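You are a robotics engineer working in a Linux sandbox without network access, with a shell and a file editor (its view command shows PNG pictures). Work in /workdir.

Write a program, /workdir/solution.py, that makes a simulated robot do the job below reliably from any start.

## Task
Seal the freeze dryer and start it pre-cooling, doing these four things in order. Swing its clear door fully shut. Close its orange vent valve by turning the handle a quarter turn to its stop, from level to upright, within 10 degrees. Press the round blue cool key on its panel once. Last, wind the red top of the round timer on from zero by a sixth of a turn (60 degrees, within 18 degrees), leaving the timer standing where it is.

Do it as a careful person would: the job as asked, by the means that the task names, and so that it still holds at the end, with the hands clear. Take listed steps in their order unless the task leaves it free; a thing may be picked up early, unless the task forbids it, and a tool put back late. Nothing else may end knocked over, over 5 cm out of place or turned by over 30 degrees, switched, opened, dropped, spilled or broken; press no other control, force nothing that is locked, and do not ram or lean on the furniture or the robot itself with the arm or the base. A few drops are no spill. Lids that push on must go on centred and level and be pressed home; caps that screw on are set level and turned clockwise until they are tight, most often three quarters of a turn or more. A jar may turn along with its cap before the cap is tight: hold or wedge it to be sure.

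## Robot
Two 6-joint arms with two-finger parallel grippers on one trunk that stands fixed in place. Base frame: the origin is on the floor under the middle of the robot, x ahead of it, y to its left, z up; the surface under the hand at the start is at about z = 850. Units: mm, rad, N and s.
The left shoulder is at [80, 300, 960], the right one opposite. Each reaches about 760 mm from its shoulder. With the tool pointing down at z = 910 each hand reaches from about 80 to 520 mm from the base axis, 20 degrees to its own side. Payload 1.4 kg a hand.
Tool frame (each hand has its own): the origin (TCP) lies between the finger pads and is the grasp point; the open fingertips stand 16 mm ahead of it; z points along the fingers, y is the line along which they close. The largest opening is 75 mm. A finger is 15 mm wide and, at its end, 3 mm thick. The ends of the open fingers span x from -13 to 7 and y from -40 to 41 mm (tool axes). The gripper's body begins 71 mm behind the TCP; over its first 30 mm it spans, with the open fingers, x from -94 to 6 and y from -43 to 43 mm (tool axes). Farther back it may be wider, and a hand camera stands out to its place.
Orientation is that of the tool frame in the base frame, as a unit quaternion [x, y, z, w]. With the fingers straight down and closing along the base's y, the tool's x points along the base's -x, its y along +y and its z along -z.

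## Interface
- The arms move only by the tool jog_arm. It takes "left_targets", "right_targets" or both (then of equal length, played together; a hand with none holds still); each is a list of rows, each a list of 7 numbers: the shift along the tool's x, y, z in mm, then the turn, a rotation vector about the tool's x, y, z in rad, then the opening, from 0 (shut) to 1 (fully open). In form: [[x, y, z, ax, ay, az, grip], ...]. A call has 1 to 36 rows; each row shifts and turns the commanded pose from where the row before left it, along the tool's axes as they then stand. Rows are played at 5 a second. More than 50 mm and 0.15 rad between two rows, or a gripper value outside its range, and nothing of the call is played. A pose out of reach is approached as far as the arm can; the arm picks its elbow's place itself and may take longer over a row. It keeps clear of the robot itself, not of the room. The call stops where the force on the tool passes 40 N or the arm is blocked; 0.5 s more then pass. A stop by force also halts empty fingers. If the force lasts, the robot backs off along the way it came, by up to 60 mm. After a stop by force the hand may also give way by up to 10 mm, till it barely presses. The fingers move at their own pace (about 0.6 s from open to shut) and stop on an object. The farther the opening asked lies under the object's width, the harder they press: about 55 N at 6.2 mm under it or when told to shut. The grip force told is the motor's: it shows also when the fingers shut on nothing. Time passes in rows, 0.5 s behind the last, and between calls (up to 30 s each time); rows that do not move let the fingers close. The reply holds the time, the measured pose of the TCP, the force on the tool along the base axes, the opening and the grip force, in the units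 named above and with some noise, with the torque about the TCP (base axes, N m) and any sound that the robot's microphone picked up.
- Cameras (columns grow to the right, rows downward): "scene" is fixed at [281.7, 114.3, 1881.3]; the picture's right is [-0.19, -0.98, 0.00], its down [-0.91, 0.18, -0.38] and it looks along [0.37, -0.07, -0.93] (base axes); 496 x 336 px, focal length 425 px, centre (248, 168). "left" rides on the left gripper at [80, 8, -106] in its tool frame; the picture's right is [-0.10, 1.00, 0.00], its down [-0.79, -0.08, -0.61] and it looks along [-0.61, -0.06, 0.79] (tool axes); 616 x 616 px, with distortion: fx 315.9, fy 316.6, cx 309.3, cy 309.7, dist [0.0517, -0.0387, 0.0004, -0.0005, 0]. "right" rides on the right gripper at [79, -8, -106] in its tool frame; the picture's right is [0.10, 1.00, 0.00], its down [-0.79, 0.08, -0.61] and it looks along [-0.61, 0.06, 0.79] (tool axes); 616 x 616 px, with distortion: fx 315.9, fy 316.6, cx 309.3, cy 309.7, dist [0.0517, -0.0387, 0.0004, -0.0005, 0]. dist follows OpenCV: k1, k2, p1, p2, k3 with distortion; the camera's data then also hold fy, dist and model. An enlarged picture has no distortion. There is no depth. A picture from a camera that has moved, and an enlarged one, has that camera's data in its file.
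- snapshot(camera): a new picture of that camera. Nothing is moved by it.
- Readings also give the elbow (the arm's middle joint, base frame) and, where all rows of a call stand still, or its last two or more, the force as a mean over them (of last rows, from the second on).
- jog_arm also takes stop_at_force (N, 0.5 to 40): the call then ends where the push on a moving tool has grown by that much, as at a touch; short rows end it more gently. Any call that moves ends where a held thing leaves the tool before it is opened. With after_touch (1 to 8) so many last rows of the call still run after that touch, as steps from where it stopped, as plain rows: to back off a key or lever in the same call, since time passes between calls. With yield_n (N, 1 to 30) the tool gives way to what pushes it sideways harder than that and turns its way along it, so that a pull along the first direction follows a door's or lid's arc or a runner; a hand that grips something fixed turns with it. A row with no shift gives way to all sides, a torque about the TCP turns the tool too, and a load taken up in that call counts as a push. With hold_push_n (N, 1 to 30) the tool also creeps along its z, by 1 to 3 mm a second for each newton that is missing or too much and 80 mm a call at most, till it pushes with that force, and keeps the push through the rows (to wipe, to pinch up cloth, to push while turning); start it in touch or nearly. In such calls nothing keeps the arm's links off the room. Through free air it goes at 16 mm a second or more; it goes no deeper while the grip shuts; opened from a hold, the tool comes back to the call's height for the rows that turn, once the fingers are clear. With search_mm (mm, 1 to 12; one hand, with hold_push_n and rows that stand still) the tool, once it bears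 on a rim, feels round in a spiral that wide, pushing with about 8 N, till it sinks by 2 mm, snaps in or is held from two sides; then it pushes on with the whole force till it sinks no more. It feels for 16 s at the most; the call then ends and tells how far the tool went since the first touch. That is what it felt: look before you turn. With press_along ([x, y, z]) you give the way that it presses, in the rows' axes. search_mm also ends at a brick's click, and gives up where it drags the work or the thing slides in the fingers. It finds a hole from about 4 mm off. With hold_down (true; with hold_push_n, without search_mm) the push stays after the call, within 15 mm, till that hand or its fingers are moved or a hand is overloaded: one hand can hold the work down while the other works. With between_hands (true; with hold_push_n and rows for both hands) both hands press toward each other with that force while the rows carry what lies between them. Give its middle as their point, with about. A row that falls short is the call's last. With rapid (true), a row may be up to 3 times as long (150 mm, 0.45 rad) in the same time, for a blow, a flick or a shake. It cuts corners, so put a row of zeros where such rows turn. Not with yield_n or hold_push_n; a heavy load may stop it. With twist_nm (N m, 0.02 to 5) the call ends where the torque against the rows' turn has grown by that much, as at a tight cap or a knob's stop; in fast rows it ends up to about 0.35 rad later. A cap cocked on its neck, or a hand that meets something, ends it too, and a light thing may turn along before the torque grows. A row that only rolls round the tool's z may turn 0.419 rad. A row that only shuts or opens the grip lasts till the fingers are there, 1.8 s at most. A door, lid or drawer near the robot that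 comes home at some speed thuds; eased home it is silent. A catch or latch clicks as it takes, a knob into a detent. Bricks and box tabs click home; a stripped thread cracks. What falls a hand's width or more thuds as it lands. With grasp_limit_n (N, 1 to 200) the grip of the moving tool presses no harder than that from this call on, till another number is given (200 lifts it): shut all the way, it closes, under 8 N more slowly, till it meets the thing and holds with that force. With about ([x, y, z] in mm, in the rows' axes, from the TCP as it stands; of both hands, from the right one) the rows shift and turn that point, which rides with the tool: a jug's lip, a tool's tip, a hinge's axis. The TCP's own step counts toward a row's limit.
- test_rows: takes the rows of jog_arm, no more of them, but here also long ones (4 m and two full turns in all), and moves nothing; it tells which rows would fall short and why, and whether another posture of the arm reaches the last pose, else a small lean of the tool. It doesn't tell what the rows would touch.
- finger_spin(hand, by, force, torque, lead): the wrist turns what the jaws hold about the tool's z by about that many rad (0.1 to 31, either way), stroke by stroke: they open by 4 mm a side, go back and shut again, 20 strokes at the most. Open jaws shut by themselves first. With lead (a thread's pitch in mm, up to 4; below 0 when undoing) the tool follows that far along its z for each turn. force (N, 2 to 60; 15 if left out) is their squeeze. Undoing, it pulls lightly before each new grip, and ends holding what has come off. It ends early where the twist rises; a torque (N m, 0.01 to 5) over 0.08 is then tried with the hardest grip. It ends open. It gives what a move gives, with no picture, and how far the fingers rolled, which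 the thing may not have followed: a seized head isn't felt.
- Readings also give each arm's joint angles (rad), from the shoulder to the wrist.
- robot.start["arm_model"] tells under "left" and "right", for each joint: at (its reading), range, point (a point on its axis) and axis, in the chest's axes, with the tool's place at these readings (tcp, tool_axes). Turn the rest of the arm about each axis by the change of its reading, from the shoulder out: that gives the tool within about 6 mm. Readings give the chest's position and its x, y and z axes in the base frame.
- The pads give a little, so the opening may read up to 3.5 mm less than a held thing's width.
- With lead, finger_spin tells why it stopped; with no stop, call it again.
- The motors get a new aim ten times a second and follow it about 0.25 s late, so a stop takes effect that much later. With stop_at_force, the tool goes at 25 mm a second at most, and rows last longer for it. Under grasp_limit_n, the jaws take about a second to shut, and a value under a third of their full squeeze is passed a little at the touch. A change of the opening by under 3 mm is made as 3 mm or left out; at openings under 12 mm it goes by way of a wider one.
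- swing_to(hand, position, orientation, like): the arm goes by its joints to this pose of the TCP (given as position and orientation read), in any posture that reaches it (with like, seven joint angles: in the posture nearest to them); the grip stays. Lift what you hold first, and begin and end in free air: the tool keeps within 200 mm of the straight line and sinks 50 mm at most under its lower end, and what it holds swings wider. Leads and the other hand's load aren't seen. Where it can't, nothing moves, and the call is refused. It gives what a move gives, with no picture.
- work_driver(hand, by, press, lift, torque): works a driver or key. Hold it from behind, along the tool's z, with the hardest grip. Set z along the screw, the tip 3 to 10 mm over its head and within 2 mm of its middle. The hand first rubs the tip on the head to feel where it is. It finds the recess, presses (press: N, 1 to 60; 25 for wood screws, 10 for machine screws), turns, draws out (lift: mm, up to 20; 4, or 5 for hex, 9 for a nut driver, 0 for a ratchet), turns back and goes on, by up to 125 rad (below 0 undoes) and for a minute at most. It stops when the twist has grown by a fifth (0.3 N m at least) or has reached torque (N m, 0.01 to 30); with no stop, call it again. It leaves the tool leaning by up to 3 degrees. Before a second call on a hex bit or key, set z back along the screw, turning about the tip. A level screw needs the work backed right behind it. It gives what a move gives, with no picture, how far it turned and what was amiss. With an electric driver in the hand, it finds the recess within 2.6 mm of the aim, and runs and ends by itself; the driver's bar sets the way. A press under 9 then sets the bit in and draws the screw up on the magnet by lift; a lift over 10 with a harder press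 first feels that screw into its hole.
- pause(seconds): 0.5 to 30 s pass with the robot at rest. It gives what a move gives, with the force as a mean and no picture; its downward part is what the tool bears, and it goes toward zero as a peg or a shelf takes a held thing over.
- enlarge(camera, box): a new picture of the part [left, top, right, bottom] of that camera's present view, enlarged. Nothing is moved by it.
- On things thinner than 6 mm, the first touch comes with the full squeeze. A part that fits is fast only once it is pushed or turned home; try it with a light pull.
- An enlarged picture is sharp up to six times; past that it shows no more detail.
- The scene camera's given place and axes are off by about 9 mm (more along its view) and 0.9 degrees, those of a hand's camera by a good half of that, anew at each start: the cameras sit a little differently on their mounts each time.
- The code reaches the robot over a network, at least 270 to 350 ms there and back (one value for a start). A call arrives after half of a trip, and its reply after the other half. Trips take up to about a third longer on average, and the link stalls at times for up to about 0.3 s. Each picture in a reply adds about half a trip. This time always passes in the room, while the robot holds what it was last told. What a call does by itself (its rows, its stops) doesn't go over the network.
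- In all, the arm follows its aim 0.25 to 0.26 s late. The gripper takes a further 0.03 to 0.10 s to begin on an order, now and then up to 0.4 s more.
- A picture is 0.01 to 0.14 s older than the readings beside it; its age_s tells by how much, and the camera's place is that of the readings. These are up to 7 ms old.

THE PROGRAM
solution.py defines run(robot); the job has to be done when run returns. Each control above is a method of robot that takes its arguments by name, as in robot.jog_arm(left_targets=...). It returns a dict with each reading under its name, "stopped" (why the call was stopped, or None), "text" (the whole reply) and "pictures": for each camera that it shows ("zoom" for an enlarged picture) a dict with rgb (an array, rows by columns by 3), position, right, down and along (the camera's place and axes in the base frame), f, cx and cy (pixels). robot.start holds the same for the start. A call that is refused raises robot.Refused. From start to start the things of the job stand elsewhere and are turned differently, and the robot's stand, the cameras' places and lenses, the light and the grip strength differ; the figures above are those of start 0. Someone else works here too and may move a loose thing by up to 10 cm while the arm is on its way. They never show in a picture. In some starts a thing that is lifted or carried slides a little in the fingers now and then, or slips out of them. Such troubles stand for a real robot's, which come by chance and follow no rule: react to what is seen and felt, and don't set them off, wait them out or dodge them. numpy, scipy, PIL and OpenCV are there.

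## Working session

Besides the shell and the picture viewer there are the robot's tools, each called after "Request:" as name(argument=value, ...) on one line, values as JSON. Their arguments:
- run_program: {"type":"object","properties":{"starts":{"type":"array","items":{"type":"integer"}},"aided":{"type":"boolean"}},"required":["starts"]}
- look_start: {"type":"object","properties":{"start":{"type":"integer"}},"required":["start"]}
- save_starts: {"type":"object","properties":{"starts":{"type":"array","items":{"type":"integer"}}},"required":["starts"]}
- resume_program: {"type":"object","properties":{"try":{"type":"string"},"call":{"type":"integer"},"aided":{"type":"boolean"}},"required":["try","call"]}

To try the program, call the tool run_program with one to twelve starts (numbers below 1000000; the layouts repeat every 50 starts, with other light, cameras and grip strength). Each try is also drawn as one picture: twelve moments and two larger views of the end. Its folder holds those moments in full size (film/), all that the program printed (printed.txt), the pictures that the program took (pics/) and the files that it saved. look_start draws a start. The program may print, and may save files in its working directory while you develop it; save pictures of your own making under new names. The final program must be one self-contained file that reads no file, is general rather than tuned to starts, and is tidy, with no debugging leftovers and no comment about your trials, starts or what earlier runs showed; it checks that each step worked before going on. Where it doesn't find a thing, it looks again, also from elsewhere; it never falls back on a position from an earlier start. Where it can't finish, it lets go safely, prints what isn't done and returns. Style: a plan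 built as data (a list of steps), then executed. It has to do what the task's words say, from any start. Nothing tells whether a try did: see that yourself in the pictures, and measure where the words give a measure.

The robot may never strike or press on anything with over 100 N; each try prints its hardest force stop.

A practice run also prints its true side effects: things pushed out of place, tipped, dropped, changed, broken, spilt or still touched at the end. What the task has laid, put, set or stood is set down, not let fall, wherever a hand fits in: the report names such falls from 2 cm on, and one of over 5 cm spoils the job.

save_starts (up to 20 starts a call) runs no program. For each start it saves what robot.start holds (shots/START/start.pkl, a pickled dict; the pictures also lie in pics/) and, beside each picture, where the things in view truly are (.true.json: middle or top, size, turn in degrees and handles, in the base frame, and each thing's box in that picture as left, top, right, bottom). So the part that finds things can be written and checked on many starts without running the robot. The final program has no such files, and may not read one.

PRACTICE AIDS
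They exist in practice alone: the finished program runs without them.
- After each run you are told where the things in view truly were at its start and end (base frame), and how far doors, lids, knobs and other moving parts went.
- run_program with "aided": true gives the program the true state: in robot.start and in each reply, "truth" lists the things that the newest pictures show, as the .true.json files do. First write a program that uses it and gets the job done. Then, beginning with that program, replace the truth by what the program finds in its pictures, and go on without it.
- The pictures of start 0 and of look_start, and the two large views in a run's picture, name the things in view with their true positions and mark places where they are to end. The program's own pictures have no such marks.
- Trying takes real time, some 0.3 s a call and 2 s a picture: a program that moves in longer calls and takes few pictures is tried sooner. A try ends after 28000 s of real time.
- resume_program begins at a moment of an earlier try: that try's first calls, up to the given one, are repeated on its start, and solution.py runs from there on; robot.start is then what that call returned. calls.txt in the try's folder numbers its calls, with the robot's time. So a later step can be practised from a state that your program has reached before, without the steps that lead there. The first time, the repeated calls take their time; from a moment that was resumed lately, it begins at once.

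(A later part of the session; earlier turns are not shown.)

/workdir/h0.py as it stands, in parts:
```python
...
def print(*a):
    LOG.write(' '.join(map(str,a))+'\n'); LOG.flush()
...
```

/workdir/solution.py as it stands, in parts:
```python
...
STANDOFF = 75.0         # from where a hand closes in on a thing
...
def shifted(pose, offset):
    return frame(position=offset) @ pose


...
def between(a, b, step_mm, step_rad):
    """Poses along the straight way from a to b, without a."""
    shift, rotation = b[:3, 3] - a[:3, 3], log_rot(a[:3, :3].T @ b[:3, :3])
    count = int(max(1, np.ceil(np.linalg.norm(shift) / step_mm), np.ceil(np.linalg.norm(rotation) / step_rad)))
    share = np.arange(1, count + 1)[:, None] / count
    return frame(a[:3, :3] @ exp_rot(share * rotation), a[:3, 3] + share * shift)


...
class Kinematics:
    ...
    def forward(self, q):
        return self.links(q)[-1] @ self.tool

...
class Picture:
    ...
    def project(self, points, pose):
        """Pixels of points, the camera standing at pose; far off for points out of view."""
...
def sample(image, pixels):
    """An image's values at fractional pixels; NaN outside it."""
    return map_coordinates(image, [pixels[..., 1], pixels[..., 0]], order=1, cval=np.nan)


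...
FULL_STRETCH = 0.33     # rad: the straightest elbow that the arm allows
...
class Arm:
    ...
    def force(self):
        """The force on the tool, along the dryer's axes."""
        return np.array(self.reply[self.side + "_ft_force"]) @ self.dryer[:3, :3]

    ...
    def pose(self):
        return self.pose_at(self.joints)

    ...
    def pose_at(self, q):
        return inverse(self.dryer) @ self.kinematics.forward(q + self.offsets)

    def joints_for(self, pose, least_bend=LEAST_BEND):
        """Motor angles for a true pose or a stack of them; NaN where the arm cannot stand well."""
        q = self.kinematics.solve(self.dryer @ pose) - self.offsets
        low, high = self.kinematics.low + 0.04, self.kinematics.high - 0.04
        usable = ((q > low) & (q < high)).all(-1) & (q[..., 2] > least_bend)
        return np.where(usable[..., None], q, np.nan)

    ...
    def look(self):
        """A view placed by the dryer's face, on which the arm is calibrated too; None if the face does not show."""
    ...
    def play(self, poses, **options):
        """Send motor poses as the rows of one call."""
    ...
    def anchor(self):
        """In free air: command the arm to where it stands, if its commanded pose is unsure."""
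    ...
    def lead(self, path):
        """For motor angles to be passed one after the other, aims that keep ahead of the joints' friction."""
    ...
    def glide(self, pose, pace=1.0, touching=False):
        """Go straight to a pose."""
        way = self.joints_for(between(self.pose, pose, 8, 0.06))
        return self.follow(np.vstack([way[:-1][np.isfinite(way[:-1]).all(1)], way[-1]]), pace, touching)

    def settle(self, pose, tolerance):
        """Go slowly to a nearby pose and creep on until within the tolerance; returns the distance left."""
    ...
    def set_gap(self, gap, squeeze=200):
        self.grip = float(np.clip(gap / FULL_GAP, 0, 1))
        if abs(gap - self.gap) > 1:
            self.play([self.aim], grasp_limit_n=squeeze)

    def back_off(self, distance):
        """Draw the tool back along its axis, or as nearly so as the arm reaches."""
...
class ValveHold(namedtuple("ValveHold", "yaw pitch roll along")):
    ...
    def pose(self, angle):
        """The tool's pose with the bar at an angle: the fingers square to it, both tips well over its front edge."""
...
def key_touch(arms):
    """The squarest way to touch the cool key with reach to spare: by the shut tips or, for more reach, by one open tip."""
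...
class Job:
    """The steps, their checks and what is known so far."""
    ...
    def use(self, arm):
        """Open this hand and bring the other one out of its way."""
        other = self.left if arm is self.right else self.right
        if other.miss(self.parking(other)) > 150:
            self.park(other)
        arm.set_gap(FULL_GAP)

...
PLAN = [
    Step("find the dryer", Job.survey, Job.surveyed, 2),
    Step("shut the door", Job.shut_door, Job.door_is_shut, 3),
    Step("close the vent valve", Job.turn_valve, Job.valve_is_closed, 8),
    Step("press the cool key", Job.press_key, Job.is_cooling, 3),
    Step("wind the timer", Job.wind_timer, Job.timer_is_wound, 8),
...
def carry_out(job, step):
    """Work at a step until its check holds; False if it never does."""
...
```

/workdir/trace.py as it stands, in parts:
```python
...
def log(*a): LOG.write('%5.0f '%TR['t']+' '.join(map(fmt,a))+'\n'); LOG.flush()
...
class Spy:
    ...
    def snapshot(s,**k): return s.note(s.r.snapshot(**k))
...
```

Request:
run_program(starts=[5,18,7,12,55,66])

```text
start 5: the program ran to its end; ended at 431 s after 148 calls; force stops 0; side effects: none; picture: runs/028_start5/film.png
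truly, at the start (base frame, mm): freeze dryer door middle [650.0, 279.0, 1030.0], turned to 40.0 degrees (shut 0.0, open 115.0); vent valve middle [724.0, 0.0, 928.0], turned to 90.0 degrees (shut 0.0, open 90.0); cool key middle [746.0, 68.0, 1062.0], slid to -0.0 (shut 0.0, open 2.0); dial middle [360.0, -122.0, 898.0], turned to 0.0 degrees (shut 0.0, open 355.0); kitchen timer middle [360.0, -122.0, 867.0], turned 60.0 degrees; freeze dryer power switch middle [743.0, 80.0, 920.0], turned to -11.0 degrees (shut 11.0, open -11.0)
truly, at the end (base frame, mm): freeze dryer door middle [736.0, 248.0, 1030.0], turned to 0.0 degrees (shut 0.0, open 115.0); vent valve middle [724.0, 0.0, 928.0], turned to 90.0 degrees (shut 0.0, open 90.0); cool key middle [746.0, 68.0, 1062.0], slid to -0.0 (shut 0.0, open 2.0); dial middle [360.0, -122.0, 898.0], turned to 0.0 degrees (shut 0.0, open 355.0); vacuum key middle [746.0, 6.0, 1062.0], slid to -0.0 (shut 0.0, open 2.0); freeze dryer power switch middle [743.0, 80.0, 920.0], turned to -11.0 degrees (shut 11.0, open -11.0); kitchen timer middle [360.0, -122.0, 867.0], turned 60.0 degrees; empty glass vial middle [880.0, -136.0, 874.0], turned -90.0 degrees; empty glass vial middle [880.0, -170.0, 874.0], turned -90.0 degrees; empty glass vial middle [920.0, -136.0, 874.0], turned -90.0 degrees; empty vial tray middle [900.0, -170.0, 861.0], turned -90.0 degrees; empty glass vial middle [880.0, -204.0, 874.0], turned -90.0 degrees; empty glass vial middle [920.0, -170.0, 874.0], turned -90.0 degrees; empty glass vial middle [920.0, -204.0, 874.0], turned -90.0 degrees
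truly, parts that move: freeze dryer door turns from 0 (shut) to 115 (open) degrees: 40 at the start, 0 to 40 on the way, 0 at the end; vent valve turns from 0 (shut) to 90 (open) degrees: 90 at the start, 90 to 90 on the way, 90 at the end; cool key slides from 0 (shut) to 2 (open) mm: -0 at the start, -0 to -0 on the way, -0 at the end; dial turns from 0 (shut) to 355 (open) degrees: 0 at the start, 0 to 0 on the way, 0 at the end; freeze dryer power switch turns from 11 (shut) to -11 (open) degrees: -11 at the start, -11 to -11 on the way, -11 at the end; vacuum key slides from 0 (shut) to 2 (open) mm: -0 at the start, -0 to -0 on the way, -0 at the end

start 18: the program ran to its end; ended at 406 s after 144 calls; force stops 0; side effects: none; picture: runs/028_start18/film.png
truly, at the start (base frame, mm): freeze dryer door middle [650.0, 279.0, 1030.0], turned to 40.0 degrees (shut 0.0, open 115.0); vent valve middle [724.0, 0.0, 928.0], turned to 90.0 degrees (shut 0.0, open 90.0); cool key middle [746.0, 68.0, 1062.0], slid to -0.0 (shut 0.0, open 2.0); dial middle [474.0, -144.0, 898.0], turned to 0.0 degrees (shut 0.0, open 355.0); kitchen timer middle [474.0, -144.0, 867.0], turned 62.0 degrees; freeze dryer power switch middle [743.0, 80.0, 920.0], turned to -11.0 degrees (shut 11.0, open -11.0)
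truly, at the end (base frame, mm): freeze dryer door middle [736.0, 248.0, 1030.0], turned to 0.0 degrees (shut 0.0, open 115.0); vent valve middle [724.0, 0.0, 928.0], turned to 90.0 degrees (shut 0.0, open 90.0); cool key middle [746.0, 68.0, 1062.0], slid to -0.0 (shut 0.0, open 2.0); dial middle [474.0, -144.0, 898.0], turned to 0.0 degrees (shut 0.0, open 355.0); vacuum key middle [746.0, 6.0, 1062.0], slid to -0.0 (shut 0.0, open 2.0); freeze dryer power switch middle [743.0, 80.0, 920.0], turned to -11.0 degrees (shut 11.0, open -11.0); kitchen timer middle [474.0, -144.0, 867.0], turned 62.0 degrees; empty glass vial middle [880.0, -136.0, 874.0], turned -90.0 degrees; empty glass vial middle [880.0, -170.0, 874.0], turned -90.0 degrees; empty glass vial middle [920.0, -136.0, 874.0], turned -90.0 degrees; empty vial tray middle [900.0, -170.0, 861.0], turned -90.0 degrees; empty glass vial middle [880.0, -204.0, 874.0], turned -90.0 degrees; empty glass vial middle [920.0, -170.0, 874.0], turned -90.0 degrees; empty glass vial middle [920.0, -204.0, 874.0], turned -90.0 degrees
truly, parts that move: freeze dryer door turns from 0 (shut) to 115 (open) degrees: 40 at the start, 0 to 40 on the way, 0 at the end; vent valve turns from 0 (shut) to 90 (open) degrees: 90 at the start, 90 to 90 on the way, 90 at the end; cool key slides from 0 (shut) to 2 (open) mm: -0 at the start, -0 to -0 on the way, -0 at the end; dial turns from 0 (shut) to 355 (open) degrees: 0 at the start, 0 to 0 on the way, 0 at the end; freeze dryer power switch turns from 11 (shut) to -11 (open) degrees: -11 at the start, -11 to -11 on the way, -11 at the end; vacuum key slides from 0 (shut) to 2 (open) mm: -0 at the start, -0 to -0 on the way, -0 at the end

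start 7: the program ran to its end; ended at 451 s after 152 calls; force stops 0; side effects: none; picture: runs/028_start7/film.png
truly, at the start (base frame, mm): freeze dryer door middle [650.0, 179.0, 1030.0], turned to 40.0 degrees (shut 0.0, open 115.0); vent valve middle [724.0, -100.0, 928.0], turned to 90.0 degrees (shut 0.0, open 90.0); cool key middle [746.0, -32.0, 1062.0], slid to -0.0 (shut 0.0, open 2.0); dial middle [551.0, -157.0, 898.0], turned to 0.0 degrees (shut 0.0, open 355.0); kitchen timer middle [551.0, -157.0, 867.0], turned 162.0 degrees; vacuum key middle [746.0, -94.0, 1062.0], slid to -0.0 (shut 0.0, open 2.0); freeze dryer power switch middle [743.0, -20.0, 920.0], turned to -11.0 degrees (shut 11.0, open -11.0)
truly, at the end (base frame, mm): freeze dryer door middle [736.0, 148.0, 1030.0], turned to 0.0 degrees (shut 0.0, open 115.0); vent valve middle [724.0, -100.0, 928.0], turned to 90.0 degrees (shut 0.0, open 90.0); cool key middle [746.0, -32.0, 1062.0], slid to -0.0 (shut 0.0, open 2.0); dial middle [551.0, -157.0, 898.0], turned to 0.0 degrees (shut 0.0, open 355.0); vacuum key middle [746.0, -94.0, 1062.0], slid to -0.0 (shut 0.0, open 2.0); freeze dryer power switch middle [743.0, -20.0, 920.0], turned to -11.0 degrees (shut 11.0, open -11.0); kitchen timer middle [551.0, -157.0, 867.0], turned 162.0 degrees; empty glass vial middle [880.0, -236.0, 874.0], turned -90.0 degrees; empty glass vial middle [880.0, -270.0, 874.0], turned -90.0 degrees; empty glass vial middle [920.0, -236.0, 874.0], turned -90.0 degrees; empty vial tray middle [900.0, -270.0, 861.0], turned -90.0 degrees; empty glass vial middle [880.0, -304.0, 874.0], turned -90.0 degrees; empty glass vial middle [920.0, -270.0, 874.0], turned -90.0 degrees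; empty glass vial middle [920.0, -304.0, 874.0], turned -90.0 degrees
truly, parts that move: freeze dryer door turns from 0 (shut) to 115 (open) degrees: 40 at the start, 0 to 40 on the way, 0 at the end; vent valve turns from 0 (shut) to 90 (open) degrees: 90 at the start, 90 to 90 on the way, 90 at the end; cool key slides from 0 (shut) to 2 (open) mm: -0 at the start, -0 to -0 on the way, -0 at the end; dial turns from 0 (shut) to 355 (open) degrees: 0 at the start, 0 to 0 on the way, 0 at the end; vacuum key slides from 0 (shut) to 2 (open) mm: -0 at the start, -0 to -0 on the way, -0 at the end; freeze dryer power switch turns from 11 (shut) to -11 (open) degrees: -11 at the start, -11 to -11 on the way, -11 at the end; first manifold knob turns from 0 (shut) to 180 (open) degrees: 0 at the start, 0 to 0 on the way, 0 at the end

start 12: the program ran to its end; ended at 264 s after 82 calls; force stops 0; side effects: none; picture: runs/028_start12/film.png
truly, at the start (base frame, mm): freeze dryer door middle [700.0, 179.0, 1030.0], turned to 40.0 degrees (shut 0.0, open 115.0); vent valve middle [775.0, -100.0, 928.0], turned to 90.0 degrees (shut 0.0, open 90.0); cool key middle [796.0, -32.0, 1062.0], slid to -0.0 (shut 0.0, open 2.0); dial middle [542.0, -46.0, 898.0], turned to 0.0 degrees (shut 0.0, open 355.0); kitchen timer middle [542.0, -46.0, 867.0], turned 58.0 degrees; left cupboard door middle [429.0, 264.0, 460.0], turned to 0.0 degrees (shut 0.0, open 108.0); right cupboard door middle [429.0, -164.0, 460.0], turned to 0.0 degrees (shut 0.0, open 108.0)
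truly, at the end (base frame, mm): freeze dryer door middle [786.0, 148.0, 1030.0], turned to 0.0 degrees (shut 0.0, open 115.0); vent valve middle [775.0, -100.0, 928.0], turned to 90.0 degrees (shut 0.0, open 90.0); cool key middle [796.0, -32.0, 1062.0], slid to -0.0 (shut 0.0, open 2.0); dial middle [542.0, -46.0, 898.0], turned to 0.0 degrees (shut 0.0, open 355.0); kitchen timer middle [542.0, -46.0, 867.0], turned 58.0 degrees
truly, parts that move: freeze dryer door turns from 0 (shut) to 115 (open) degrees: 40 at the start, 0 to 40 on the way, 0 at the end; vent valve turns from 0 (shut) to 90 (open) degrees: 90 at the start, 90 to 90 on the way, 90 at the end; cool key slides from 0 (shut) to 2 (open) mm: -0 at the start, -0 to -0 on the way, -0 at the end; dial turns from 0 (shut) to 355 (open) degrees: 0 at the start, 0 to 0 on the way, 0 at the end; left cupboard door turns from 0 (shut) to 108 (open) degrees: 0 at the start, 0 to 0 on the way, 0 at the end; right cupboard door turns from 0 (shut) to 108 (open) degrees: 0 at the start, 0 to 0 on the way, 0 at the end; vacuum key slides from 0 (shut) to 2 (open) mm: -0 at the start, -0 to -0 on the way, -0 at the end; freeze dryer power switch turns from 11 (shut) to -11 (open) degrees: -11 at the start, -11 to -11 on the way, -11 at the end

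start 55: the program ran to its end; ended at 418 s after 143 calls; force stops 0; side effects: none; picture: runs/028_start55/film.png
truly, at the start (base frame, mm): freeze dryer door middle [650.0, 279.0, 1030.0], turned to 40.0 degrees (shut 0.0, open 115.0); vent valve middle [724.0, 0.0, 928.0], turned to 90.0 degrees (shut 0.0, open 90.0); cool key middle [746.0, 68.0, 1062.0], slid to -0.0 (shut 0.0, open 2.0); dial middle [360.0, -122.0, 898.0], turned to 0.0 degrees (shut 0.0, open 355.0); kitchen timer middle [360.0, -122.0, 867.0], turned 60.0 degrees; freeze dryer power switch middle [743.0, 80.0, 920.0], turned to -11.0 degrees (shut 11.0, open -11.0); left cupboard door middle [379.0, 364.0, 460.0], turned to 0.0 degrees (shut 0.0, open 108.0)
truly, at the end (base frame, mm): freeze dryer door middle [736.0, 248.0, 1030.0], turned to 0.0 degrees (shut 0.0, open 115.0); vent valve middle [724.0, 0.0, 928.0], turned to 90.0 degrees (shut 0.0, open 90.0); cool key middle [746.0, 68.0, 1062.0], slid to -0.0 (shut 0.0, open 2.0); dial middle [360.0, -122.0, 898.0], turned to 0.0 degrees (shut 0.0, open 355.0); vacuum key middle [746.0, 6.0, 1062.0], slid to -0.0 (shut 0.0, open 2.0); freeze dryer power switch middle [743.0, 80.0, 920.0], turned to -11.0 degrees (shut 11.0, open -11.0); kitchen timer middle [360.0, -122.0, 867.0], turned 60.0 degrees; empty glass vial middle [880.0, -136.0, 874.0], turned -90.0 degrees; empty glass vial middle [880.0, -170.0, 874.0], turned -90.0 degrees; empty glass vial middle [920.0, -136.0, 874.0], turned -90.0 degrees; empty vial tray middle [900.0, -170.0, 861.0], turned -90.0 degrees; empty glass vial middle [880.0, -204.0, 874.0], turned -90.0 degrees; empty glass vial middle [920.0, -170.0, 874.0], turned -90.0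 degrees; empty glass vial middle [920.0, -204.0, 874.0], turned -90.0 degrees
truly, parts that move: freeze dryer door turns from 0 (shut) to 115 (open) degrees: 40 at the start, 0 to 40 on the way, 0 at the end; vent valve turns from 0 (shut) to 90 (open) degrees: 90 at the start, 90 to 90 on the way, 90 at the end; cool key slides from 0 (shut) to 2 (open) mm: -0 at the start, -0 to -0 on the way, -0 at the end; dial turns from 0 (shut) to 355 (open) degrees: 0 at the start, 0 to 0 on the way, 0 at the end; freeze dryer power switch turns from 11 (shut) to -11 (open) degrees: -11 at the start, -11 to -11 on the way, -11 at the end; left cupboard door turns from 0 (shut) to 108 (open) degrees: 0 at the start, 0 to 0 on the way, 0 at the end; vacuum key slides from 0 (shut) to 2 (open) mm: -0 at the start, -0 to -0 on the way, -0 at the end

start 66: the program ran to its end; ended at 442 s after 147 calls; force stops 0; side effects: none; picture: runs/028_start66/film.png
truly, at the start (base frame, mm): freeze dryer door middle [650.0, 129.0, 1030.0], turned to 40.0 degrees (shut 0.0, open 115.0); vent valve middle [724.0, -150.0, 928.0], turned to 90.0 degrees (shut 0.0, open 90.0); cool key middle [746.0, -82.0, 1062.0], slid to -0.0 (shut 0.0, open 2.0); dial middle [417.0, -362.0, 898.0], turned to 0.0 degrees (shut 0.0, open 355.0); kitchen timer middle [417.0, -362.0, 867.0], turned 139.0 degrees; left cupboard door middle [379.0, 214.0, 460.0], turned to 0.0 degrees (shut 0.0, open 108.0); right cupboard door middle [379.0, -214.0, 460.0], turned to 0.0 degrees (shut 0.0, open 108.0)
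truly, at the end (base frame, mm): freeze dryer door middle [736.0, 98.0, 1030.0], turned to 0.0 degrees (shut 0.0, open 115.0); vent valve middle [724.0, -150.0, 928.0], turned to 90.0 degrees (shut 0.0, open 90.0); cool key middle [746.0, -82.0, 1062.0], slid to -0.0 (shut 0.0, open 2.0); dial middle [417.0, -362.0, 898.0], turned to 0.0 degrees (shut 0.0, open 355.0); vacuum key middle [746.0, -144.0, 1062.0], slid to -0.0 (shut 0.0, open 2.0); freeze dryer power switch middle [743.0, -70.0, 920.0], turned to -11.0 degrees (shut 11.0, open -11.0); kitchen timer middle [417.0, -362.0, 867.0], turned 139.0 degrees; empty glass vial middle [880.0, -286.0, 874.0], turned -90.0 degrees; empty glass vial middle [880.0, -320.0, 874.0], turned -90.0 degrees; empty glass vial middle [920.0, -286.0, 874.0], turned -90.0 degrees; empty vial tray middle [900.0, -320.0, 861.0], turned -90.0 degrees; empty glass vial middle [880.0, -354.0, 874.0], turned -90.0 degrees; empty glass vial middle [920.0, -320.0, 874.0], turned -90.0 degrees; empty glass vial middle [920.0, -354.0, 874.0], turned -90.0 degrees
truly, parts that move: freeze dryer door turns from 0 (shut) to 115 (open) degrees: 40 at the start, 0 to 40 on the way, 0 at the end; vent valve turns from 0 (shut) to 90 (open) degrees: 90 at the start, 90 to 90 on the way, 90 at the end; cool key slides from 0 (shut) to 2 (open) mm: -0 at the start, -0 to -0 on the way, -0 at the end; dial turns from 0 (shut) to 355 (open) degrees: 0 at the start, 0 to 0 on the way, 0 at the end; left cupboard door turns from 0 (shut) to 108 (open) degrees: 0 at the start, 0 to 0 on the way, 0 at the end; right cupboard door turns from 0 (shut) to 108 (open) degrees: 0 at the start, 0 to 0 on the way, 0 at the end; vacuum key slides from 0 (shut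) to 2 (open) mm: -0 at the start, -0 to -0 on the way, -0 at the end; freeze dryer power switch turns from 11 (shut) to -11 (open) degrees: -11 at the start, -11 to -11 on the way, -11 at the end
```

```bash
cd /workdir && for d in runs/028_*; do echo $d; sed "s/; it went on from row 31//; s/'//g" $d/res.txt | cut -c1-130; grep -E "fail|!!" $d/log.txt | cut -c1-150; done
```

```text
runs/028_start12
r gap0 bend 0.65 d14 f20 toggled True end [-10.4   1.3   2.1] [a touch in row 20, heard: click]
r gap0 bend 0.65 d14 f20 toggled True end [-10.2  -0.8   3.4] [a touch in row 18, heard: click]
r gap0 bend 0.65 d14 f20 toggled True end [-10.7  -1.    5.5] [a touch in row 18, heard: click]
r gap0 bend 0.65 d14 f20 toggled True end [-10.3   1.1   3.7] [a touch in row 20, heard: click]
r gap0 bend 0.65 d14 f20 toggled False end [-10.    0.5   3.4] [a touch in row 20, heard: click]
r gap0 bend 0.65 d14 f20 toggled True end [-10.5  -1.1   2.6] [a touch in row 19, heard: click]
r gap0 bend 0.65 d14 f20 toggled True end [-9.9 -1.   5. ] [a touch in row 21, heard: click]
r gap0 bend 0.65 d14 f20 toggled True end [-10.2  -0.    5.6] [a touch in row 20, heard: click]
  264 !! key_touch Unfinished('the cool key is out of reach')
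runs/028_start18
r gap0 bend 0.79 d14 f20 toggled True end [-20.5   2.4   1.3] [a touch in row 19, heard: click]
r gap0 bend 0.79 d14 f20 toggled True end [-18.9  -0.4   2.7] [a touch in row 16, heard: click]
r gap0 bend 0.79 d14 f20 toggled True end [-20.2   1.6   3. ] [a touch in row 16, heard: click]
r gap0 bend 0.79 d14 f20 toggled False end [-22.6   1.1   4.2] [a touch in row 19, heard: click]
r gap0 bend 0.79 d14 f20 toggled True end [-21.9   1.4   1.8] [a touch in row 18, heard: click]
r gap0 bend 0.79 d14 f20 toggled False end [-22.4  -0.2   3.3] [a touch in row 17, heard: click]
r gap0 bend 0.79 d14 f20 toggled True end [-22.5   0.4   4.3] [a touch in row 18, heard: click]
r gap0 bend 0.79 d14 f20 toggled False end [-21.9   1.8   5.5] [a touch in row 19, heard: click]
l gap0 bend 1.07 d14 f20 toggled True end [-33.9  -1.1  11.2] [a touch in row 16, heard: click]
l gap0 bend 1.07 d14 f20 toggled True end [-36.   -5.    4.4] [a touch in row 27, heard: click]
l gap0 bend 1.07 d14 f20 toggled True end [-34.9  -3.6   2. ] [a touch in row 25, heard: click]
l gap0 bend 1.07 d14 f20 toggled True end [-34.9  -2.3   4.8] [a touch in row 25, heard: click]
l gap0 bend 1.07 d14 f20 toggled True end [-36.7  -2.5   1. ] [a touch in row 25, heard: click]
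l gap0 bend 1.07 d14 f20 toggled True end [-36.4  -2.1   3. ] [a touch in row 26, heard: click]
l gap0 bend 1.07 d14 f20 toggled True end [-35.7  -3.3   3.6] [a touch in row 23, heard: click]
l gap0 bend 1.07 d14 f20 toggled True end [-35.5  -2.7   1.2] [a touch in row 25, heard: click]
runs/028_start5
r gap0 bend 0.63 d14 f20 toggled False end [-6.9  2.1  1.6] [a touch in row 24, heard: click]
r gap0 bend 0.63 d14 f20 toggled False end [-8.  -0.1  2.5] [a touch in row 23, heard: click]
r gap0 bend 0.63 d14 f20 toggled True end [-7.2 -0.8  4.4] [a touch in row 23, heard: click]
r gap0 bend 0.63 d14 f20 toggled False end [-6.8  1.8  3.5] [a touch in row 25, heard: click]
r gap0 bend 0.63 d14 f20 toggled True end [-7.2  1.2  2.9] [a touch in row 25, heard: click]
r gap0 bend 0.63 d14 f20 toggled False end [-7.1 -0.6  2.1] [a touch in row 22, heard: click]
r gap0 bend 0.63 d14 f20 toggled True end [-7.8 -1.1  5.1] [a touch in row 22, heard: click]
r gap0 bend 0.63 d14 f20 toggled True end [-7.5 -0.1  5. ] [a touch in row 24, heard: click]
l gap0 bend 1.09 d14 f20 toggled True end [-34.7  -2.5  12.2] [a touch in row 17, heard: click]
l gap0 bend 1.09 d14 f20 toggled True end [-36.2  -3.8   1.4] [a touch in row 24, heard: click]
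l gap0 bend 1.09 d14 f20 toggled True end [-36.6  -4.6   1. ] [a touch in row 22, heard: click]
l gap0 bend 1.09 d14 f20 toggled True end [-35.7  -1.4   2.2] [a touch in row 25, heard: click]
l gap0 bend 1.09 d14 f20 toggled True end [-37.7  -1.8  -0.1] [a touch in row 27, heard: click]
l gap0 bend 1.09 d14 f20 toggled False end [-37.5  -1.7   2.1] [a touch in row 27, heard: click]
l gap0 bend 1.09 d14 f20 toggled True end [-37.   -2.7   1.8] [a touch in row 25, heard: click]
l gap0 bend 1.09 d14 f20 toggled True end [-37.   -2.5   2.5] [a touch in row 26, heard: click]
runs/028_start55
r gap0 bend 0.63 d14 f20 toggled True end [-8.2  0.8  1.6] [a touch in row 23, heard: click]
r gap0 bend 0.63 d14 f20 toggled True end [-8.  -0.3  1.4] [a touch in row 23, heard: click]
r gap0 bend 0.63 d14 f20 toggled True end [-7.8  0.5  2.1] [a touch in row 22, heard: click]
r gap0 bend 0.63 d14 f20 toggled True end [-8.2  1.1  2.8] [a touch in row 22, heard: click]
r gap0 bend 0.63 d14 f20 toggled True end [-7.8  0.7  1. ] [a touch in row 24, heard: click]
r gap0 bend 0.63 d14 f20 toggled True end [-8.2 -2.2  1.7] [a touch in row 20, heard: click]
r gap0 bend 0.63 d14 f20 toggled True end [-7.7 -0.9  5. ] [a touch in row 22, heard: click]
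r gap0 bend 0.63 d14 f20 toggled False end [-8.  -0.1  4.1] [a touch in row 22, heard: click]
l gap0 bend 1.09 d14 f20 toggled True end [-34.1  -0.5  10.4] [a touch in row 19, heard: click]
l gap0 bend 1.09 d14 f20 toggled True end [-35.8  -2.8   3.5] [a touch in row 25, heard: click]
l gap0 bend 1.09 d14 f20 toggled True end [-35.7  -4.3   0.4] [a touch in row 25, heard: click]
l gap0 bend 1.09 d14 f20 toggled True end [-35.8  -2.1   2.3] [a touch in row 21, heard: click]
l gap0 bend 1.09 d14 f20 toggled False end [-37.7  -1.7   0.3] [a touch in row 28, heard: click]
l gap0 bend 1.09 d14 f20 toggled True end [-37.1  -1.2   2.9] [a touch in row 28, heard: click]
l gap0 bend 1.09 d14 f20 toggled True end [-36.2  -3.1   2.9] [a touch in row 25, heard: click]
l gap0 bend 1.09 d14 f20 toggled True end [-37.1  -2.2   2. ] [a touch in row 26, heard: click]
runs/028_start66
r gap0 bend 1.09 d14 f20 toggled True end [-36.6   4.5  -1.2] [a touch in row 24, heard: click]
r gap0 bend 1.09 d14 f20 toggled True end [-36.3   3.1   0.8] [a touch in row 21, heard: click]
r gap0 bend 1.09 d14 f20 toggled True end [-36.4   2.3   0.4] [a touch in row 24, heard: click]
r gap0 bend 1.09 d14 f20 toggled True end [-38.2   2.8  -0.1] [a touch in row 25, heard: click]
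r gap0 bend 1.09 d14 f20 toggled True end [-37.5   2.7  -0.8] [a touch in row 22, heard: click]
r gap0 bend 1.09 d14 f20 toggled True end [-37.7   1.4   0.2] [a touch in row 24, heard: click]
r gap0 bend 1.09 d14 f20 toggled True end [-37.3   1.3   1.9] [a touch in row 23, heard: click]
r gap0 bend 1.09 d14 f20 toggled True end [-37.6   3.6   2.3] [a touch in row 21, heard: click]
l gap0 bend 0.55 d14 f20 toggled True end [-8.2  0.2  8. ] [a touch in row 22, heard: click]
l gap0 bend 0.55 d14 f20 toggled False end [-9.1 -2.1  1.4] [a touch in row 27, heard: click]
l gap0 bend 0.55 d14 f20 toggled True end [-8.7 -2.5  1.2] [a touch in row 28, heard: click]
l gap0 bend 0.55 d14 f20 toggled True end [-9.3  0.4  1.1] [a touch in row 25, heard: click]
l gap0 bend 0.55 d14 f20 toggled False end [-17.8  -0.2  -0.6] [a touch in row 15]
l gap0 bend 0.55 d14 f20 toggled False end [-8.4 -0.8  2.4] [a touch in row 26, heard: click]
l gap0 bend 0.55 d14 f20 toggled True end [-8.6 -0.5  1.5] [a touch in row 26, heard: click]
l gap0 bend 0.55 d14 f20 toggled False end [-8.4  0.2  0.5] [a touch in row 26, heard: click]
runs/028_start7
r gap0 bend 0.96 d14 f20 toggled False end [-30.    2.2   1.5] [a touch in row 27, heard: click]
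r gap0 bend 0.96 d14 f20 toggled True end [-30.6  -0.6   4.4] [a touch in row 25, heard: click]
r gap0 bend 0.96 d14 f20 toggled True end [-29.4   0.4   3.5] [a touch in row 26, heard: click]
r gap0 bend 0.96 d14 f20 toggled False end [-31.4   1.5   5.2] [a touch in row 28, heard: click]
r gap0 bend 0.96 d14 f20 toggled True end [-32.2   1.9   3.4] [a touch in row 22, heard: click]
r gap0 bend 0.96 d14 f20 toggled True end [-32.   -1.2   4.4] [a touch in row 27, heard: click]
r gap0 bend 0.96 d14 f20 toggled True end [-31.7   0.6   5.9] [a touch in row 28, heard: click]
r gap0 bend 0.96 d14 f20 toggled True end [-31.    1.8   5.1] [a touch in row 28, heard: click]
l gap0 bend 0.74 d14 f20 toggled False end [-9.7  0.4  9.8] [a touch in row 22]
l gap0 bend 0.74 d14 f20 toggled True end [-15.   -1.6   3.8] [a touch in row 24, heard: click]
l gap0 bend 0.74 d14 f20 toggled True end [-13.4  -1.2   4.1] [a touch in row 24, heard: click]
l gap0 bend 0.74 d14 f20 toggled False end [-13.    1.1   2.5] [a touch in row 26, heard: click]
l gap0 bend 0.74 d14 f20 toggled False end [-17.1  -1.3   1.2] [a touch in row 30, heard: click]
l gap0 bend 0.74 d14 f20 toggled True end [-18.1  -0.8   2.4] [a touch in row 28, heard: click]
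l gap0 bend 0.74 d14 f20 toggled True end [-15.   -1.2   2.9] [a touch in row 21, heard: click]
l gap0 bend 0.74 d14 f20 toggled True end [-15.4  -0.5   2.7] [a touch in row 26, heard: click]
```

```bash
cd /workdir && cat > keytest.py <<'E'

def lit(view):
    across, up = np.meshgrid(np.linspace(-91, 23, 115), np.linspace(59, 73, 15))
    pixels = view.picture.project(np.stack([np.full_like(up, -4.3), across, up], -1), view.camera)
    glow = sample(view.picture.smooth[..., 0] - view.picture.smooth[..., 2], pixels)
    ok = (sample(view.hidden, pixels) == 0).all(0)
    on = (glow > 60).sum(0) >= 2
    edge = np.r_[0:22, 95:115]
    return bool((on & ok)[edge].sum() > 3) if ok[edge].sum()>10 else None
def jab(arm,pose,rows,recoil,dwell=0,**opt):
    way = arm.joints_for(between(arm.pose, pose, 0.1, 0.01), FULL_STRETCH); way = way[np.isfinite(way).all(1)]
    line = arm.joints_for(shifted(arm.pose_at(way[-1]), np.outer(np.arange(0, 90, 0.1), -X)), 0)
    back = line[np.searchsorted(line[:, 2], way[-1, 2] + np.array(recoil)).clip(0, len(line) - 1)]
    steps = np.cumsum(np.minimum(np.arange(1, rows + 1), 3))
    path = np.vstack([way[(len(way) - 1) * steps // steps[-1]], *[way[-1]]*dwell, back])
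    arm.play(arm.kinematics.forward(arm.lead(path)),**opt)
R1=[0.05,0.13,0.21,0.28,0.33,0.35]; R2=[0.11,0.22,0.31,0.36,0.38]
def variant(arm,p,name):
    b=arm.joints_for(p,0)[2]; d=3+4.5*b*b
    if name=='J6': jab(arm,shifted(p,d*X),6,R1)
    if name=='J16': jab(arm,shifted(p,d*X),16,R1)
    if name=='J6f': jab(arm,shifted(p,d*X),6,R2,1)
    if name=='D':
        jab(arm,shifted(p,d*X),10,[0.0]); f=arm.force[0]; x=arm.pose[0,3]-p[0,3]; c=arm.heard_click; mid=lit(arm.snapshot()); k=TR['T'].get('cool key',{}).get('now')
        line = arm.joints_for(shifted(arm.pose, np.outer(np.arange(0, 90, 0.1), -X)), 0)
        arm.play(arm.kinematics.forward(arm.lead(line[np.searchsorted(line[:, 2], line[0, 2] + np.array(R1)).clip(0, len(line) - 1)])))
        return f'F {f:.0f} x {x:.1f} click {c} key {k} mid {mid}'
    return ''
def run(robot):
    robot=Spy(robot); job=Job(robot); rng=np.random.default_rng(1)
    carry_out(job,PLAN[0]); carry_out(job,PLAN[1]); state_=False; res=[]
    for arm in job.arms[::-1]:
        job.use(arm)
        try: _,gap,pose=key_touch([arm])
        except Unfinished: continue
        try:
            arm.set_gap(gap)
            for distance, move in ((STANDOFF, arm.travel), (35, arm.glide)):
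                move(shifted(pose, -distance * X)); arm.look()
            for k in range(NP):
                off=rng.uniform(-1,1,3)*(1,2,2); name=VAR[k%len(VAR)]
                p=shifted(pose,off)
                arm.settle(shifted(p,-12*X),2.5)
                try: txt=variant(arm,p,name); txt+=' '+' '.join(l[:20] for l in arm.reply['text'].split('\n') if 'touch' in l or 'heard' in l)
                except Unfinished as e: txt='STOP '+str(e)[26:50]
                end=arm.pose[:3,3]-pose[:3,3]
                arm.glide(shifted(pose,-45*X),0.7); arm.anchor()
                now=lit(arm.snapshot()); 
                res.append(f"{arm.side[0]} {arm.joints_for(pose,0)[2]:.2f} {name} {off[0]:.1f} was {int(state_)} {'ok' if now!=state_ else 'BAD'} {txt}")
                state_=now; open('res.txt','w').write('\n'.join(res)+'\n')
            arm.back_off(30)
        except Unfinished as e: log('fail',e)
NP=24; VAR=['J6','J16','J6f','D']
E
cat src/[a-y]_*.py trace.py keytest.py > solution.py
cat > kt.py <<'E'
import sys,glob,collections
for f in sorted(glob.glob(f'runs/{sys.argv[1]}_*/res.txt')):
    T=collections.OrderedDict()
    for l in open(f):
        w=l.split(); c='.' if w[6]=='ok' else 'X'
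        if 'STOP' in l: c='s' if c=='.' else 'S'
        elif 'heard' not in l and 'click True' not in l: c='n' if c=='X' else '?'
        T.setdefault((w[0],w[1]),collections.OrderedDict()).setdefault(w[2],[]).append(c)
    for k,v in T.items(): print(f[9:-8].ljust(9),*k,*[n+' '+''.join(c) for n,c in v.items()],sep='  ')
E
```

```text
(no output)
```

Request:
run_program(starts=[5,7,18], aided=true)

```text
start 5: the program ran to its end; ended at 802 s after 323 calls; force stops 10, the hardest at 45 N; side effects: none; picture: runs/029_start5/film.png
truly, at the start (base frame, mm): freeze dryer door middle [650.0, 279.0, 1030.0], turned to 40.0 degrees (shut 0.0, open 115.0); vent valve middle [724.0, 0.0, 928.0], turned to 90.0 degrees (shut 0.0, open 90.0); cool key middle [746.0, 68.0, 1062.0], slid to -0.0 (shut 0.0, open 2.0); dial middle [360.0, -122.0, 898.0], turned to 0.0 degrees (shut 0.0, open 355.0); kitchen timer middle [360.0, -122.0, 867.0], turned 60.0 degrees; freeze dryer power switch middle [743.0, 80.0, 920.0], turned to -11.0 degrees (shut 11.0, open -11.0)
truly, at the end (base frame, mm): freeze dryer door middle [736.0, 248.0, 1030.0], turned to 0.0 degrees (shut 0.0, open 115.0); vent valve middle [724.0, 0.0, 928.0], turned to 90.0 degrees (shut 0.0, open 90.0); cool key middle [746.0, 68.0, 1062.0], slid to -0.0 (shut 0.0, open 2.0); dial middle [360.0, -122.0, 898.0], turned to 0.0 degrees (shut 0.0, open 355.0); vacuum key middle [746.0, 6.0, 1062.0], slid to -0.0 (shut 0.0, open 2.0); freeze dryer power switch middle [743.0, 80.0, 920.0], turned to -11.0 degrees (shut 11.0, open -11.0); kitchen timer middle [360.0, -122.0, 867.0], turned 60.0 degrees; empty glass vial middle [880.0, -136.0, 874.0], turned -90.0 degrees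; empty glass vial middle [880.0, -170.0, 874.0], turned -90.0 degrees; empty glass vial middle [920.0, -136.0, 874.0], turned -90.0 degrees; empty vial tray middle [900.0, -170.0, 861.0], turned -90.0 degrees; empty glass vial middle [880.0, -204.0, 874.0], turned -90.0 degrees; empty glass vial middle [920.0, -170.0, 874.0], turned -90.0 degrees; empty glass vial middle [920.0, -204.0, 874.0], turned -90.0 degrees
truly, parts that move: freeze dryer door turns from 0 (shut) to 115 (open) degrees: 40 at the start, 0 to 40 on the way, 0 at the end; vent valve turns from 0 (shut) to 90 (open) degrees: 90 at the start, 90 to 90 on the way, 90 at the end; cool key slides from 0 (shut) to 2 (open) mm: -0 at the start, -0 to 1.5 on the way, -0 at the end; dial turns from 0 (shut) to 355 (open) degrees: 0 at the start, 0 to 0 on the way, 0 at the end; freeze dryer power switch turns from 11 (shut) to -11 (open) degrees: -11 at the start, -11 to -11 on the way, -11 at the end; vacuum key slides from 0 (shut) to 2 (open) mm: -0 at the start, -0 to -0 on the way, -0 at the end

start 7: the program ran to its end; ended at 785 s after 327 calls; force stops 0; side effects: none; picture: runs/029_start7/film.png
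truly, at the start (base frame, mm): freeze dryer door middle [650.0, 179.0, 1030.0], turned to 40.0 degrees (shut 0.0, open 115.0); vent valve middle [724.0, -100.0, 928.0], turned to 90.0 degrees (shut 0.0, open 90.0); cool key middle [746.0, -32.0, 1062.0], slid to -0.0 (shut 0.0, open 2.0); dial middle [551.0, -157.0, 898.0], turned to 0.0 degrees (shut 0.0, open 355.0); kitchen timer middle [551.0, -157.0, 867.0], turned 162.0 degrees; vacuum key middle [746.0, -94.0, 1062.0], slid to -0.0 (shut 0.0, open 2.0); freeze dryer power switch middle [743.0, -20.0, 920.0], turned to -11.0 degrees (shut 11.0, open -11.0)
truly, at the end (base frame, mm): freeze dryer door middle [736.0, 148.0, 1030.0], turned to 0.0 degrees (shut 0.0, open 115.0); vent valve middle [724.0, -100.0, 928.0], turned to 90.0 degrees (shut 0.0, open 90.0); cool key middle [746.0, -32.0, 1062.0], slid to -0.0 (shut 0.0, open 2.0); dial middle [551.0, -157.0, 898.0], turned to 0.0 degrees (shut 0.0, open 355.0); vacuum key middle [746.0, -94.0, 1062.0], slid to -0.0 (shut 0.0, open 2.0); freeze dryer power switch middle [743.0, -20.0, 920.0], turned to -11.0 degrees (shut 11.0, open -11.0); kitchen timer middle [551.0, -157.0, 867.0], turned 162.0 degrees; empty glass vial middle [880.0, -236.0, 874.0], turned -90.0 degrees; empty glass vial middle [880.0, -270.0, 874.0], turned -90.0 degrees; empty glass vial middle [920.0, -236.0, 874.0], turned -90.0 degrees; empty vial tray middle [900.0, -270.0, 861.0], turned -90.0 degrees; empty glass vial middle [880.0, -304.0, 874.0], turned -90.0 degrees; empty glass vial middle [920.0, -270.0, 874.0], turned -90.0 degrees; empty glass vial middle [920.0, -304.0, 874.0], turned -90.0 degrees
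truly, parts that move: freeze dryer door turns from 0 (shut) to 115 (open) degrees: 40 at the start, 0 to 40 on the way, 0 at the end; vent valve turns from 0 (shut) to 90 (open) degrees: 90 at the start, 90 to 90 on the way, 90 at the end; cool key slides from 0 (shut) to 2 (open) mm: -0 at the start, -0 to 1.5 on the way, -0 at the end; dial turns from 0 (shut) to 355 (open) degrees: 0 at the start, 0 to 0 on the way, 0 at the end; vacuum key slides from 0 (shut) to 2 (open) mm: -0 at the start, -0 to -0 on the way, -0 at the end; freeze dryer power switch turns from 11 (shut) to -11 (open) degrees: -11 at the start, -11 to -11 on the way, -11 at the end; first manifold knob turns from 0 (shut) to 180 (open) degrees: 0 at the start, 0 to 0 on the way, 0 at the end

start 18: the program ran to its end; ended at 809 s after 337 calls; force stops 24, the hardest at 52 N; side effects: none; picture: runs/029_start18/film.png
truly, at the start (base frame, mm): freeze dryer door middle [650.0, 279.0, 1030.0], turned to 40.0 degrees (shut 0.0, open 115.0); vent valve middle [724.0, 0.0, 928.0], turned to 90.0 degrees (shut 0.0, open 90.0); cool key middle [746.0, 68.0, 1062.0], slid to -0.0 (shut 0.0, open 2.0); dial middle [474.0, -144.0, 898.0], turned to 0.0 degrees (shut 0.0, open 355.0); kitchen timer middle [474.0, -144.0, 867.0], turned 62.0 degrees; freeze dryer power switch middle [743.0, 80.0, 920.0], turned to -11.0 degrees (shut 11.0, open -11.0)
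truly, at the end (base frame, mm): freeze dryer door middle [736.0, 248.0, 1030.0], turned to 0.0 degrees (shut 0.0, open 115.0); vent valve middle [724.0, 0.0, 928.0], turned to 90.0 degrees (shut 0.0, open 90.0); cool key middle [746.0, 68.0, 1062.0], slid to -0.0 (shut 0.0, open 2.0); dial middle [474.0, -144.0, 898.0], turned to 0.0 degrees (shut 0.0, open 355.0); vacuum key middle [746.0, 6.0, 1062.0], slid to -0.0 (shut 0.0, open 2.0); freeze dryer power switch middle [743.0, 80.0, 920.0], turned to -11.0 degrees (shut 11.0, open -11.0); kitchen timer middle [474.0, -144.0, 867.0], turned 62.0 degrees; empty glass vial middle [880.0, -136.0, 874.0], turned -90.0 degrees; empty glass vial middle [880.0, -170.0, 874.0], turned -90.0 degrees; empty glass vial middle [920.0, -136.0, 874.0], turned -90.0 degrees; empty vial tray middle [900.0, -170.0, 861.0], turned -90.0 degrees; empty glass vial middle [880.0, -204.0, 874.0], turned -90.0 degrees; empty glass vial middle [920.0, -170.0, 874.0], turned -90.0 degrees; empty glass vial middle [920.0, -204.0, 874.0], turned -90.0 degrees
truly, parts that move: freeze dryer door turns from 0 (shut) to 115 (open) degrees: 40 at the start, 0 to 40 on the way, 0 at the end; vent valve turns from 0 (shut) to 90 (open) degrees: 90 at the start, 90 to 90 on the way, 90 at the end; cool key slides from 0 (shut) to 2 (open) mm: -0 at the start, -0 to 1.5 on the way, -0 at the end; dial turns from 0 (shut) to 355 (open) degrees: 0 at the start, 0 to 0 on the way, 0 at the end; freeze dryer power switch turns from 11 (shut) to -11 (open) degrees: -11 at the start, -11 to -11 on the way, -11 at the end; vacuum key slides from 0 (shut) to 2 (open) mm: -0 at the start, -0 to -0 on the way, -0 at the end
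```

```bash
cd /workdir && python3 kt.py 029; grep -h " D " runs/029_*/res.txt
```

```text
start18    r  0.79  J6 SssssS  J16 ssssss  J6f ssssss  D ssSsss
start18    l  1.07  J6 nX.X..  J16 ....X.  J6f ......  D ......
start5     r  0.63  J6 .Xs...  J16 .sX.Ss  J6f S.....  D sss.ss
start5     l  1.09  J6 XX.XX.  J16 X....X  J6f ......  D ......
start7     r  0.96  J6 X....X  J16 ......  J6f ......  D ......
start7     l  0.74  J6 ......  J16 ......  J6f ......  D X.....
r 0.79 D -0.9 was 0 ok STOP  stopped in row 11 (righ
r 0.79 D -0.4 was 0 ok STOP  stopped in row 11 (righ
r 0.79 D 0.6 was 0 BAD STOP  stopped in row 11 (righ
r 0.79 D 0.0 was 1 ok STOP  stopped in row 11 (righ
r 0.79 D 0.7 was 1 ok STOP  stopped in row 10 (righ
r 0.79 D 0.9 was 0 ok STOP  stopped in row 10 (righ
l 1.07 D -0.5 was 1 ok F -19 x 3.3 click True key 1.5 mid False 
l 1.07 D -1.0 was 0 ok F -18 x 3.8 click True key 1.5 mid True 
l 1.07 D -0.3 was 0 ok F -20 x 3.2 click True key 1.5 mid True 
l 1.07 D -0.2 was 1 ok F -21 x 3.2 click True key 1.5 mid False 
l 1.07 D -0.4 was 0 ok F -14 x 3.3 click True key 1.5 mid True 
l 1.07 D -0.0 was 0 ok F -19 x 2.8 click True key 1.5 mid True 
r 0.63 D -0.9 was 0 ok STOP  stopped in row 11 (righ
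r 0.63 D -0.4 was 1 ok STOP  stopped in row 11 (righ
r 0.63 D 0.6 was 0 ok STOP  stopped in row 11 (righ
r 0.63 D 0.0 was 0 ok F -19 x 3.3 click True key 1.5 mid True 
r 0.63 D 0.7 was 1 ok STOP  stopped in row 11 (righ
r 0.63 D 0.9 was 1 ok STOP  stopped in row 11 (righ
l 1.09 D -0.5 was 1 ok F -19 x 2.7 click True key 1.5 mid False 
l 1.09 D -1.0 was 0 ok F -19 x 3.1 click True key 1.5 mid True 
l 1.09 D -0.3 was 0 ok F -20 x 2.6 click True key 1.5 mid True 
l 1.09 D -0.2 was 1 ok F -19 x 2.5 click True key 1.5 mid False 
l 1.09 D -0.4 was 0 ok F -14 x 2.6 click True key 1.5 mid True 
l 1.09 D -0.0 was 1 ok F -19 x 2.3 click True key 1.5 mid False 
r 0.96 D -0.9 was 0 ok F -14 x 4.0 click True key 1.5 mid True 
r 0.96 D -0.4 was 0 ok F -16 x 3.4 click True key 1.5 mid True 
r 0.96 D 0.6 was 0 ok F -15 x 2.5 click True key 1.5 mid True 
r 0.96 D 0.0 was 0 ok F -9 x 3.2 click True key 1.5 mid True 
r 0.96 D 0.7 was 0 ok F -9 x 2.4 click True key 1.5 mid True 
r 0.96 D 0.9 was 1 ok F -17 x 2.4 click True key 1.5 mid False 
l 0.74 D -0.5 was 1 BAD F -12 x 4.4 click True key 1.5 mid True 
l 0.74 D -1.0 was 0 ok F -16 x 4.5 click True key 1.5 mid True 
l 0.74 D -0.3 was 0 ok F -12 x 4.2 click True key 1.5 mid True 
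l 0.74 D -0.2 was 0 ok F -12 x 4.0 click True key 1.5 mid True 
l 0.74 D -0.4 was 0 ok F -11 x 4.2 click True key 1.5 mid True 
l 0.74 D -0.0 was 0 ok F -10 x 3.7 click True key 1.5 mid True 
```

```bash
cd /workdir && python3 - <<'E'
s=open('keytest.py').read()
a=s.index("def variant"); b=s.index("def run(")
s=s[:a]+'''def line_q(arm,p,xs):
    q=arm.joints_for(shifted(p,np.outer(xs,X)),FULL_STRETCH); return q[np.isfinite(q).all(1)]
def recoil(arm,q,R):
    line = arm.joints_for(shifted(arm.pose_at(q), np.outer(np.arange(0, 90, 0.1), -X)), 0)
    return line[np.searchsorted(line[:, 2], q[2] + np.array(R)).clip(0, len(line) - 1)]
def variant(arm,p,name):
    b=arm.joints_for(p,0)[2]; d=3+4.5*b*b; slow=max(0.5,1.5*b*b)
    if name=='J6f': jab(arm,shifted(p,d*X),6,R2,1); return ''
    if name=='J4f': jab(arm,shifted(p,d*X),4,R2,1); return ''
    xs=np.r_[-11,-9,-6,-3,0,2.5+slow*np.arange(14)] if name!='S1' else np.r_[-11,-9,-7,-5,-3.5,-2,-1+slow*np.arange(18)]
    q=line_q(arm,p,xs[xs<16]); back=recoil(arm,q[-1],R2)
    if name=='S3': back=np.vstack([q[-1]+(q[-1]-q[-2]),back])
    if name=='S4':
        arm.play(arm.kinematics.forward(arm.lead(q)),stop_at_force=20) if 0 else None
        try: arm.play(arm.kinematics.forward(arm.lead(q)),stop_at_force=20)
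        except Unfinished: pass
        f=arm.force[0]; x=arm.pose[0,3]-p[0,3]; c=arm.heard_click; t=arm.reply['text'].split('\\n')[0][:0]+str(arm.reply['stopped'])[:200]; mid=lit(arm.snapshot()); k=TR['T'].get('cool key',{}).get('now')
        arm.play(arm.kinematics.forward(arm.lead(recoil(arm,arm.joints,R2))))
        return f'F {f:.0f} x {x:.1f} click {c} key {k} mid {mid} {t}'
    arm.play(arm.kinematics.forward(arm.lead(np.vstack([q,back]))),stop_at_force=20,after_touch=len(back))
    return ''
'''+s[b:]
s=s.replace("NP=24; VAR=['J6','J16','J6f','D']","NP=72; VAR=['S1','S2','S3','S4','J6f','J4f']").replace("rng.uniform(-1,1,3)*(1,2,2)","rng.uniform(-1,1,3)*(1.5,2,2)")
s=s.replace("now=lit(arm.snapshot());","now=lit(arm.snapshot()); TR['n']=min(TR['n'],12);")
open('keytest.py','w').write(s)
E
cat src/[a-y]_*.py trace.py keytest.py > solution.py
```

```text
(no output)
```

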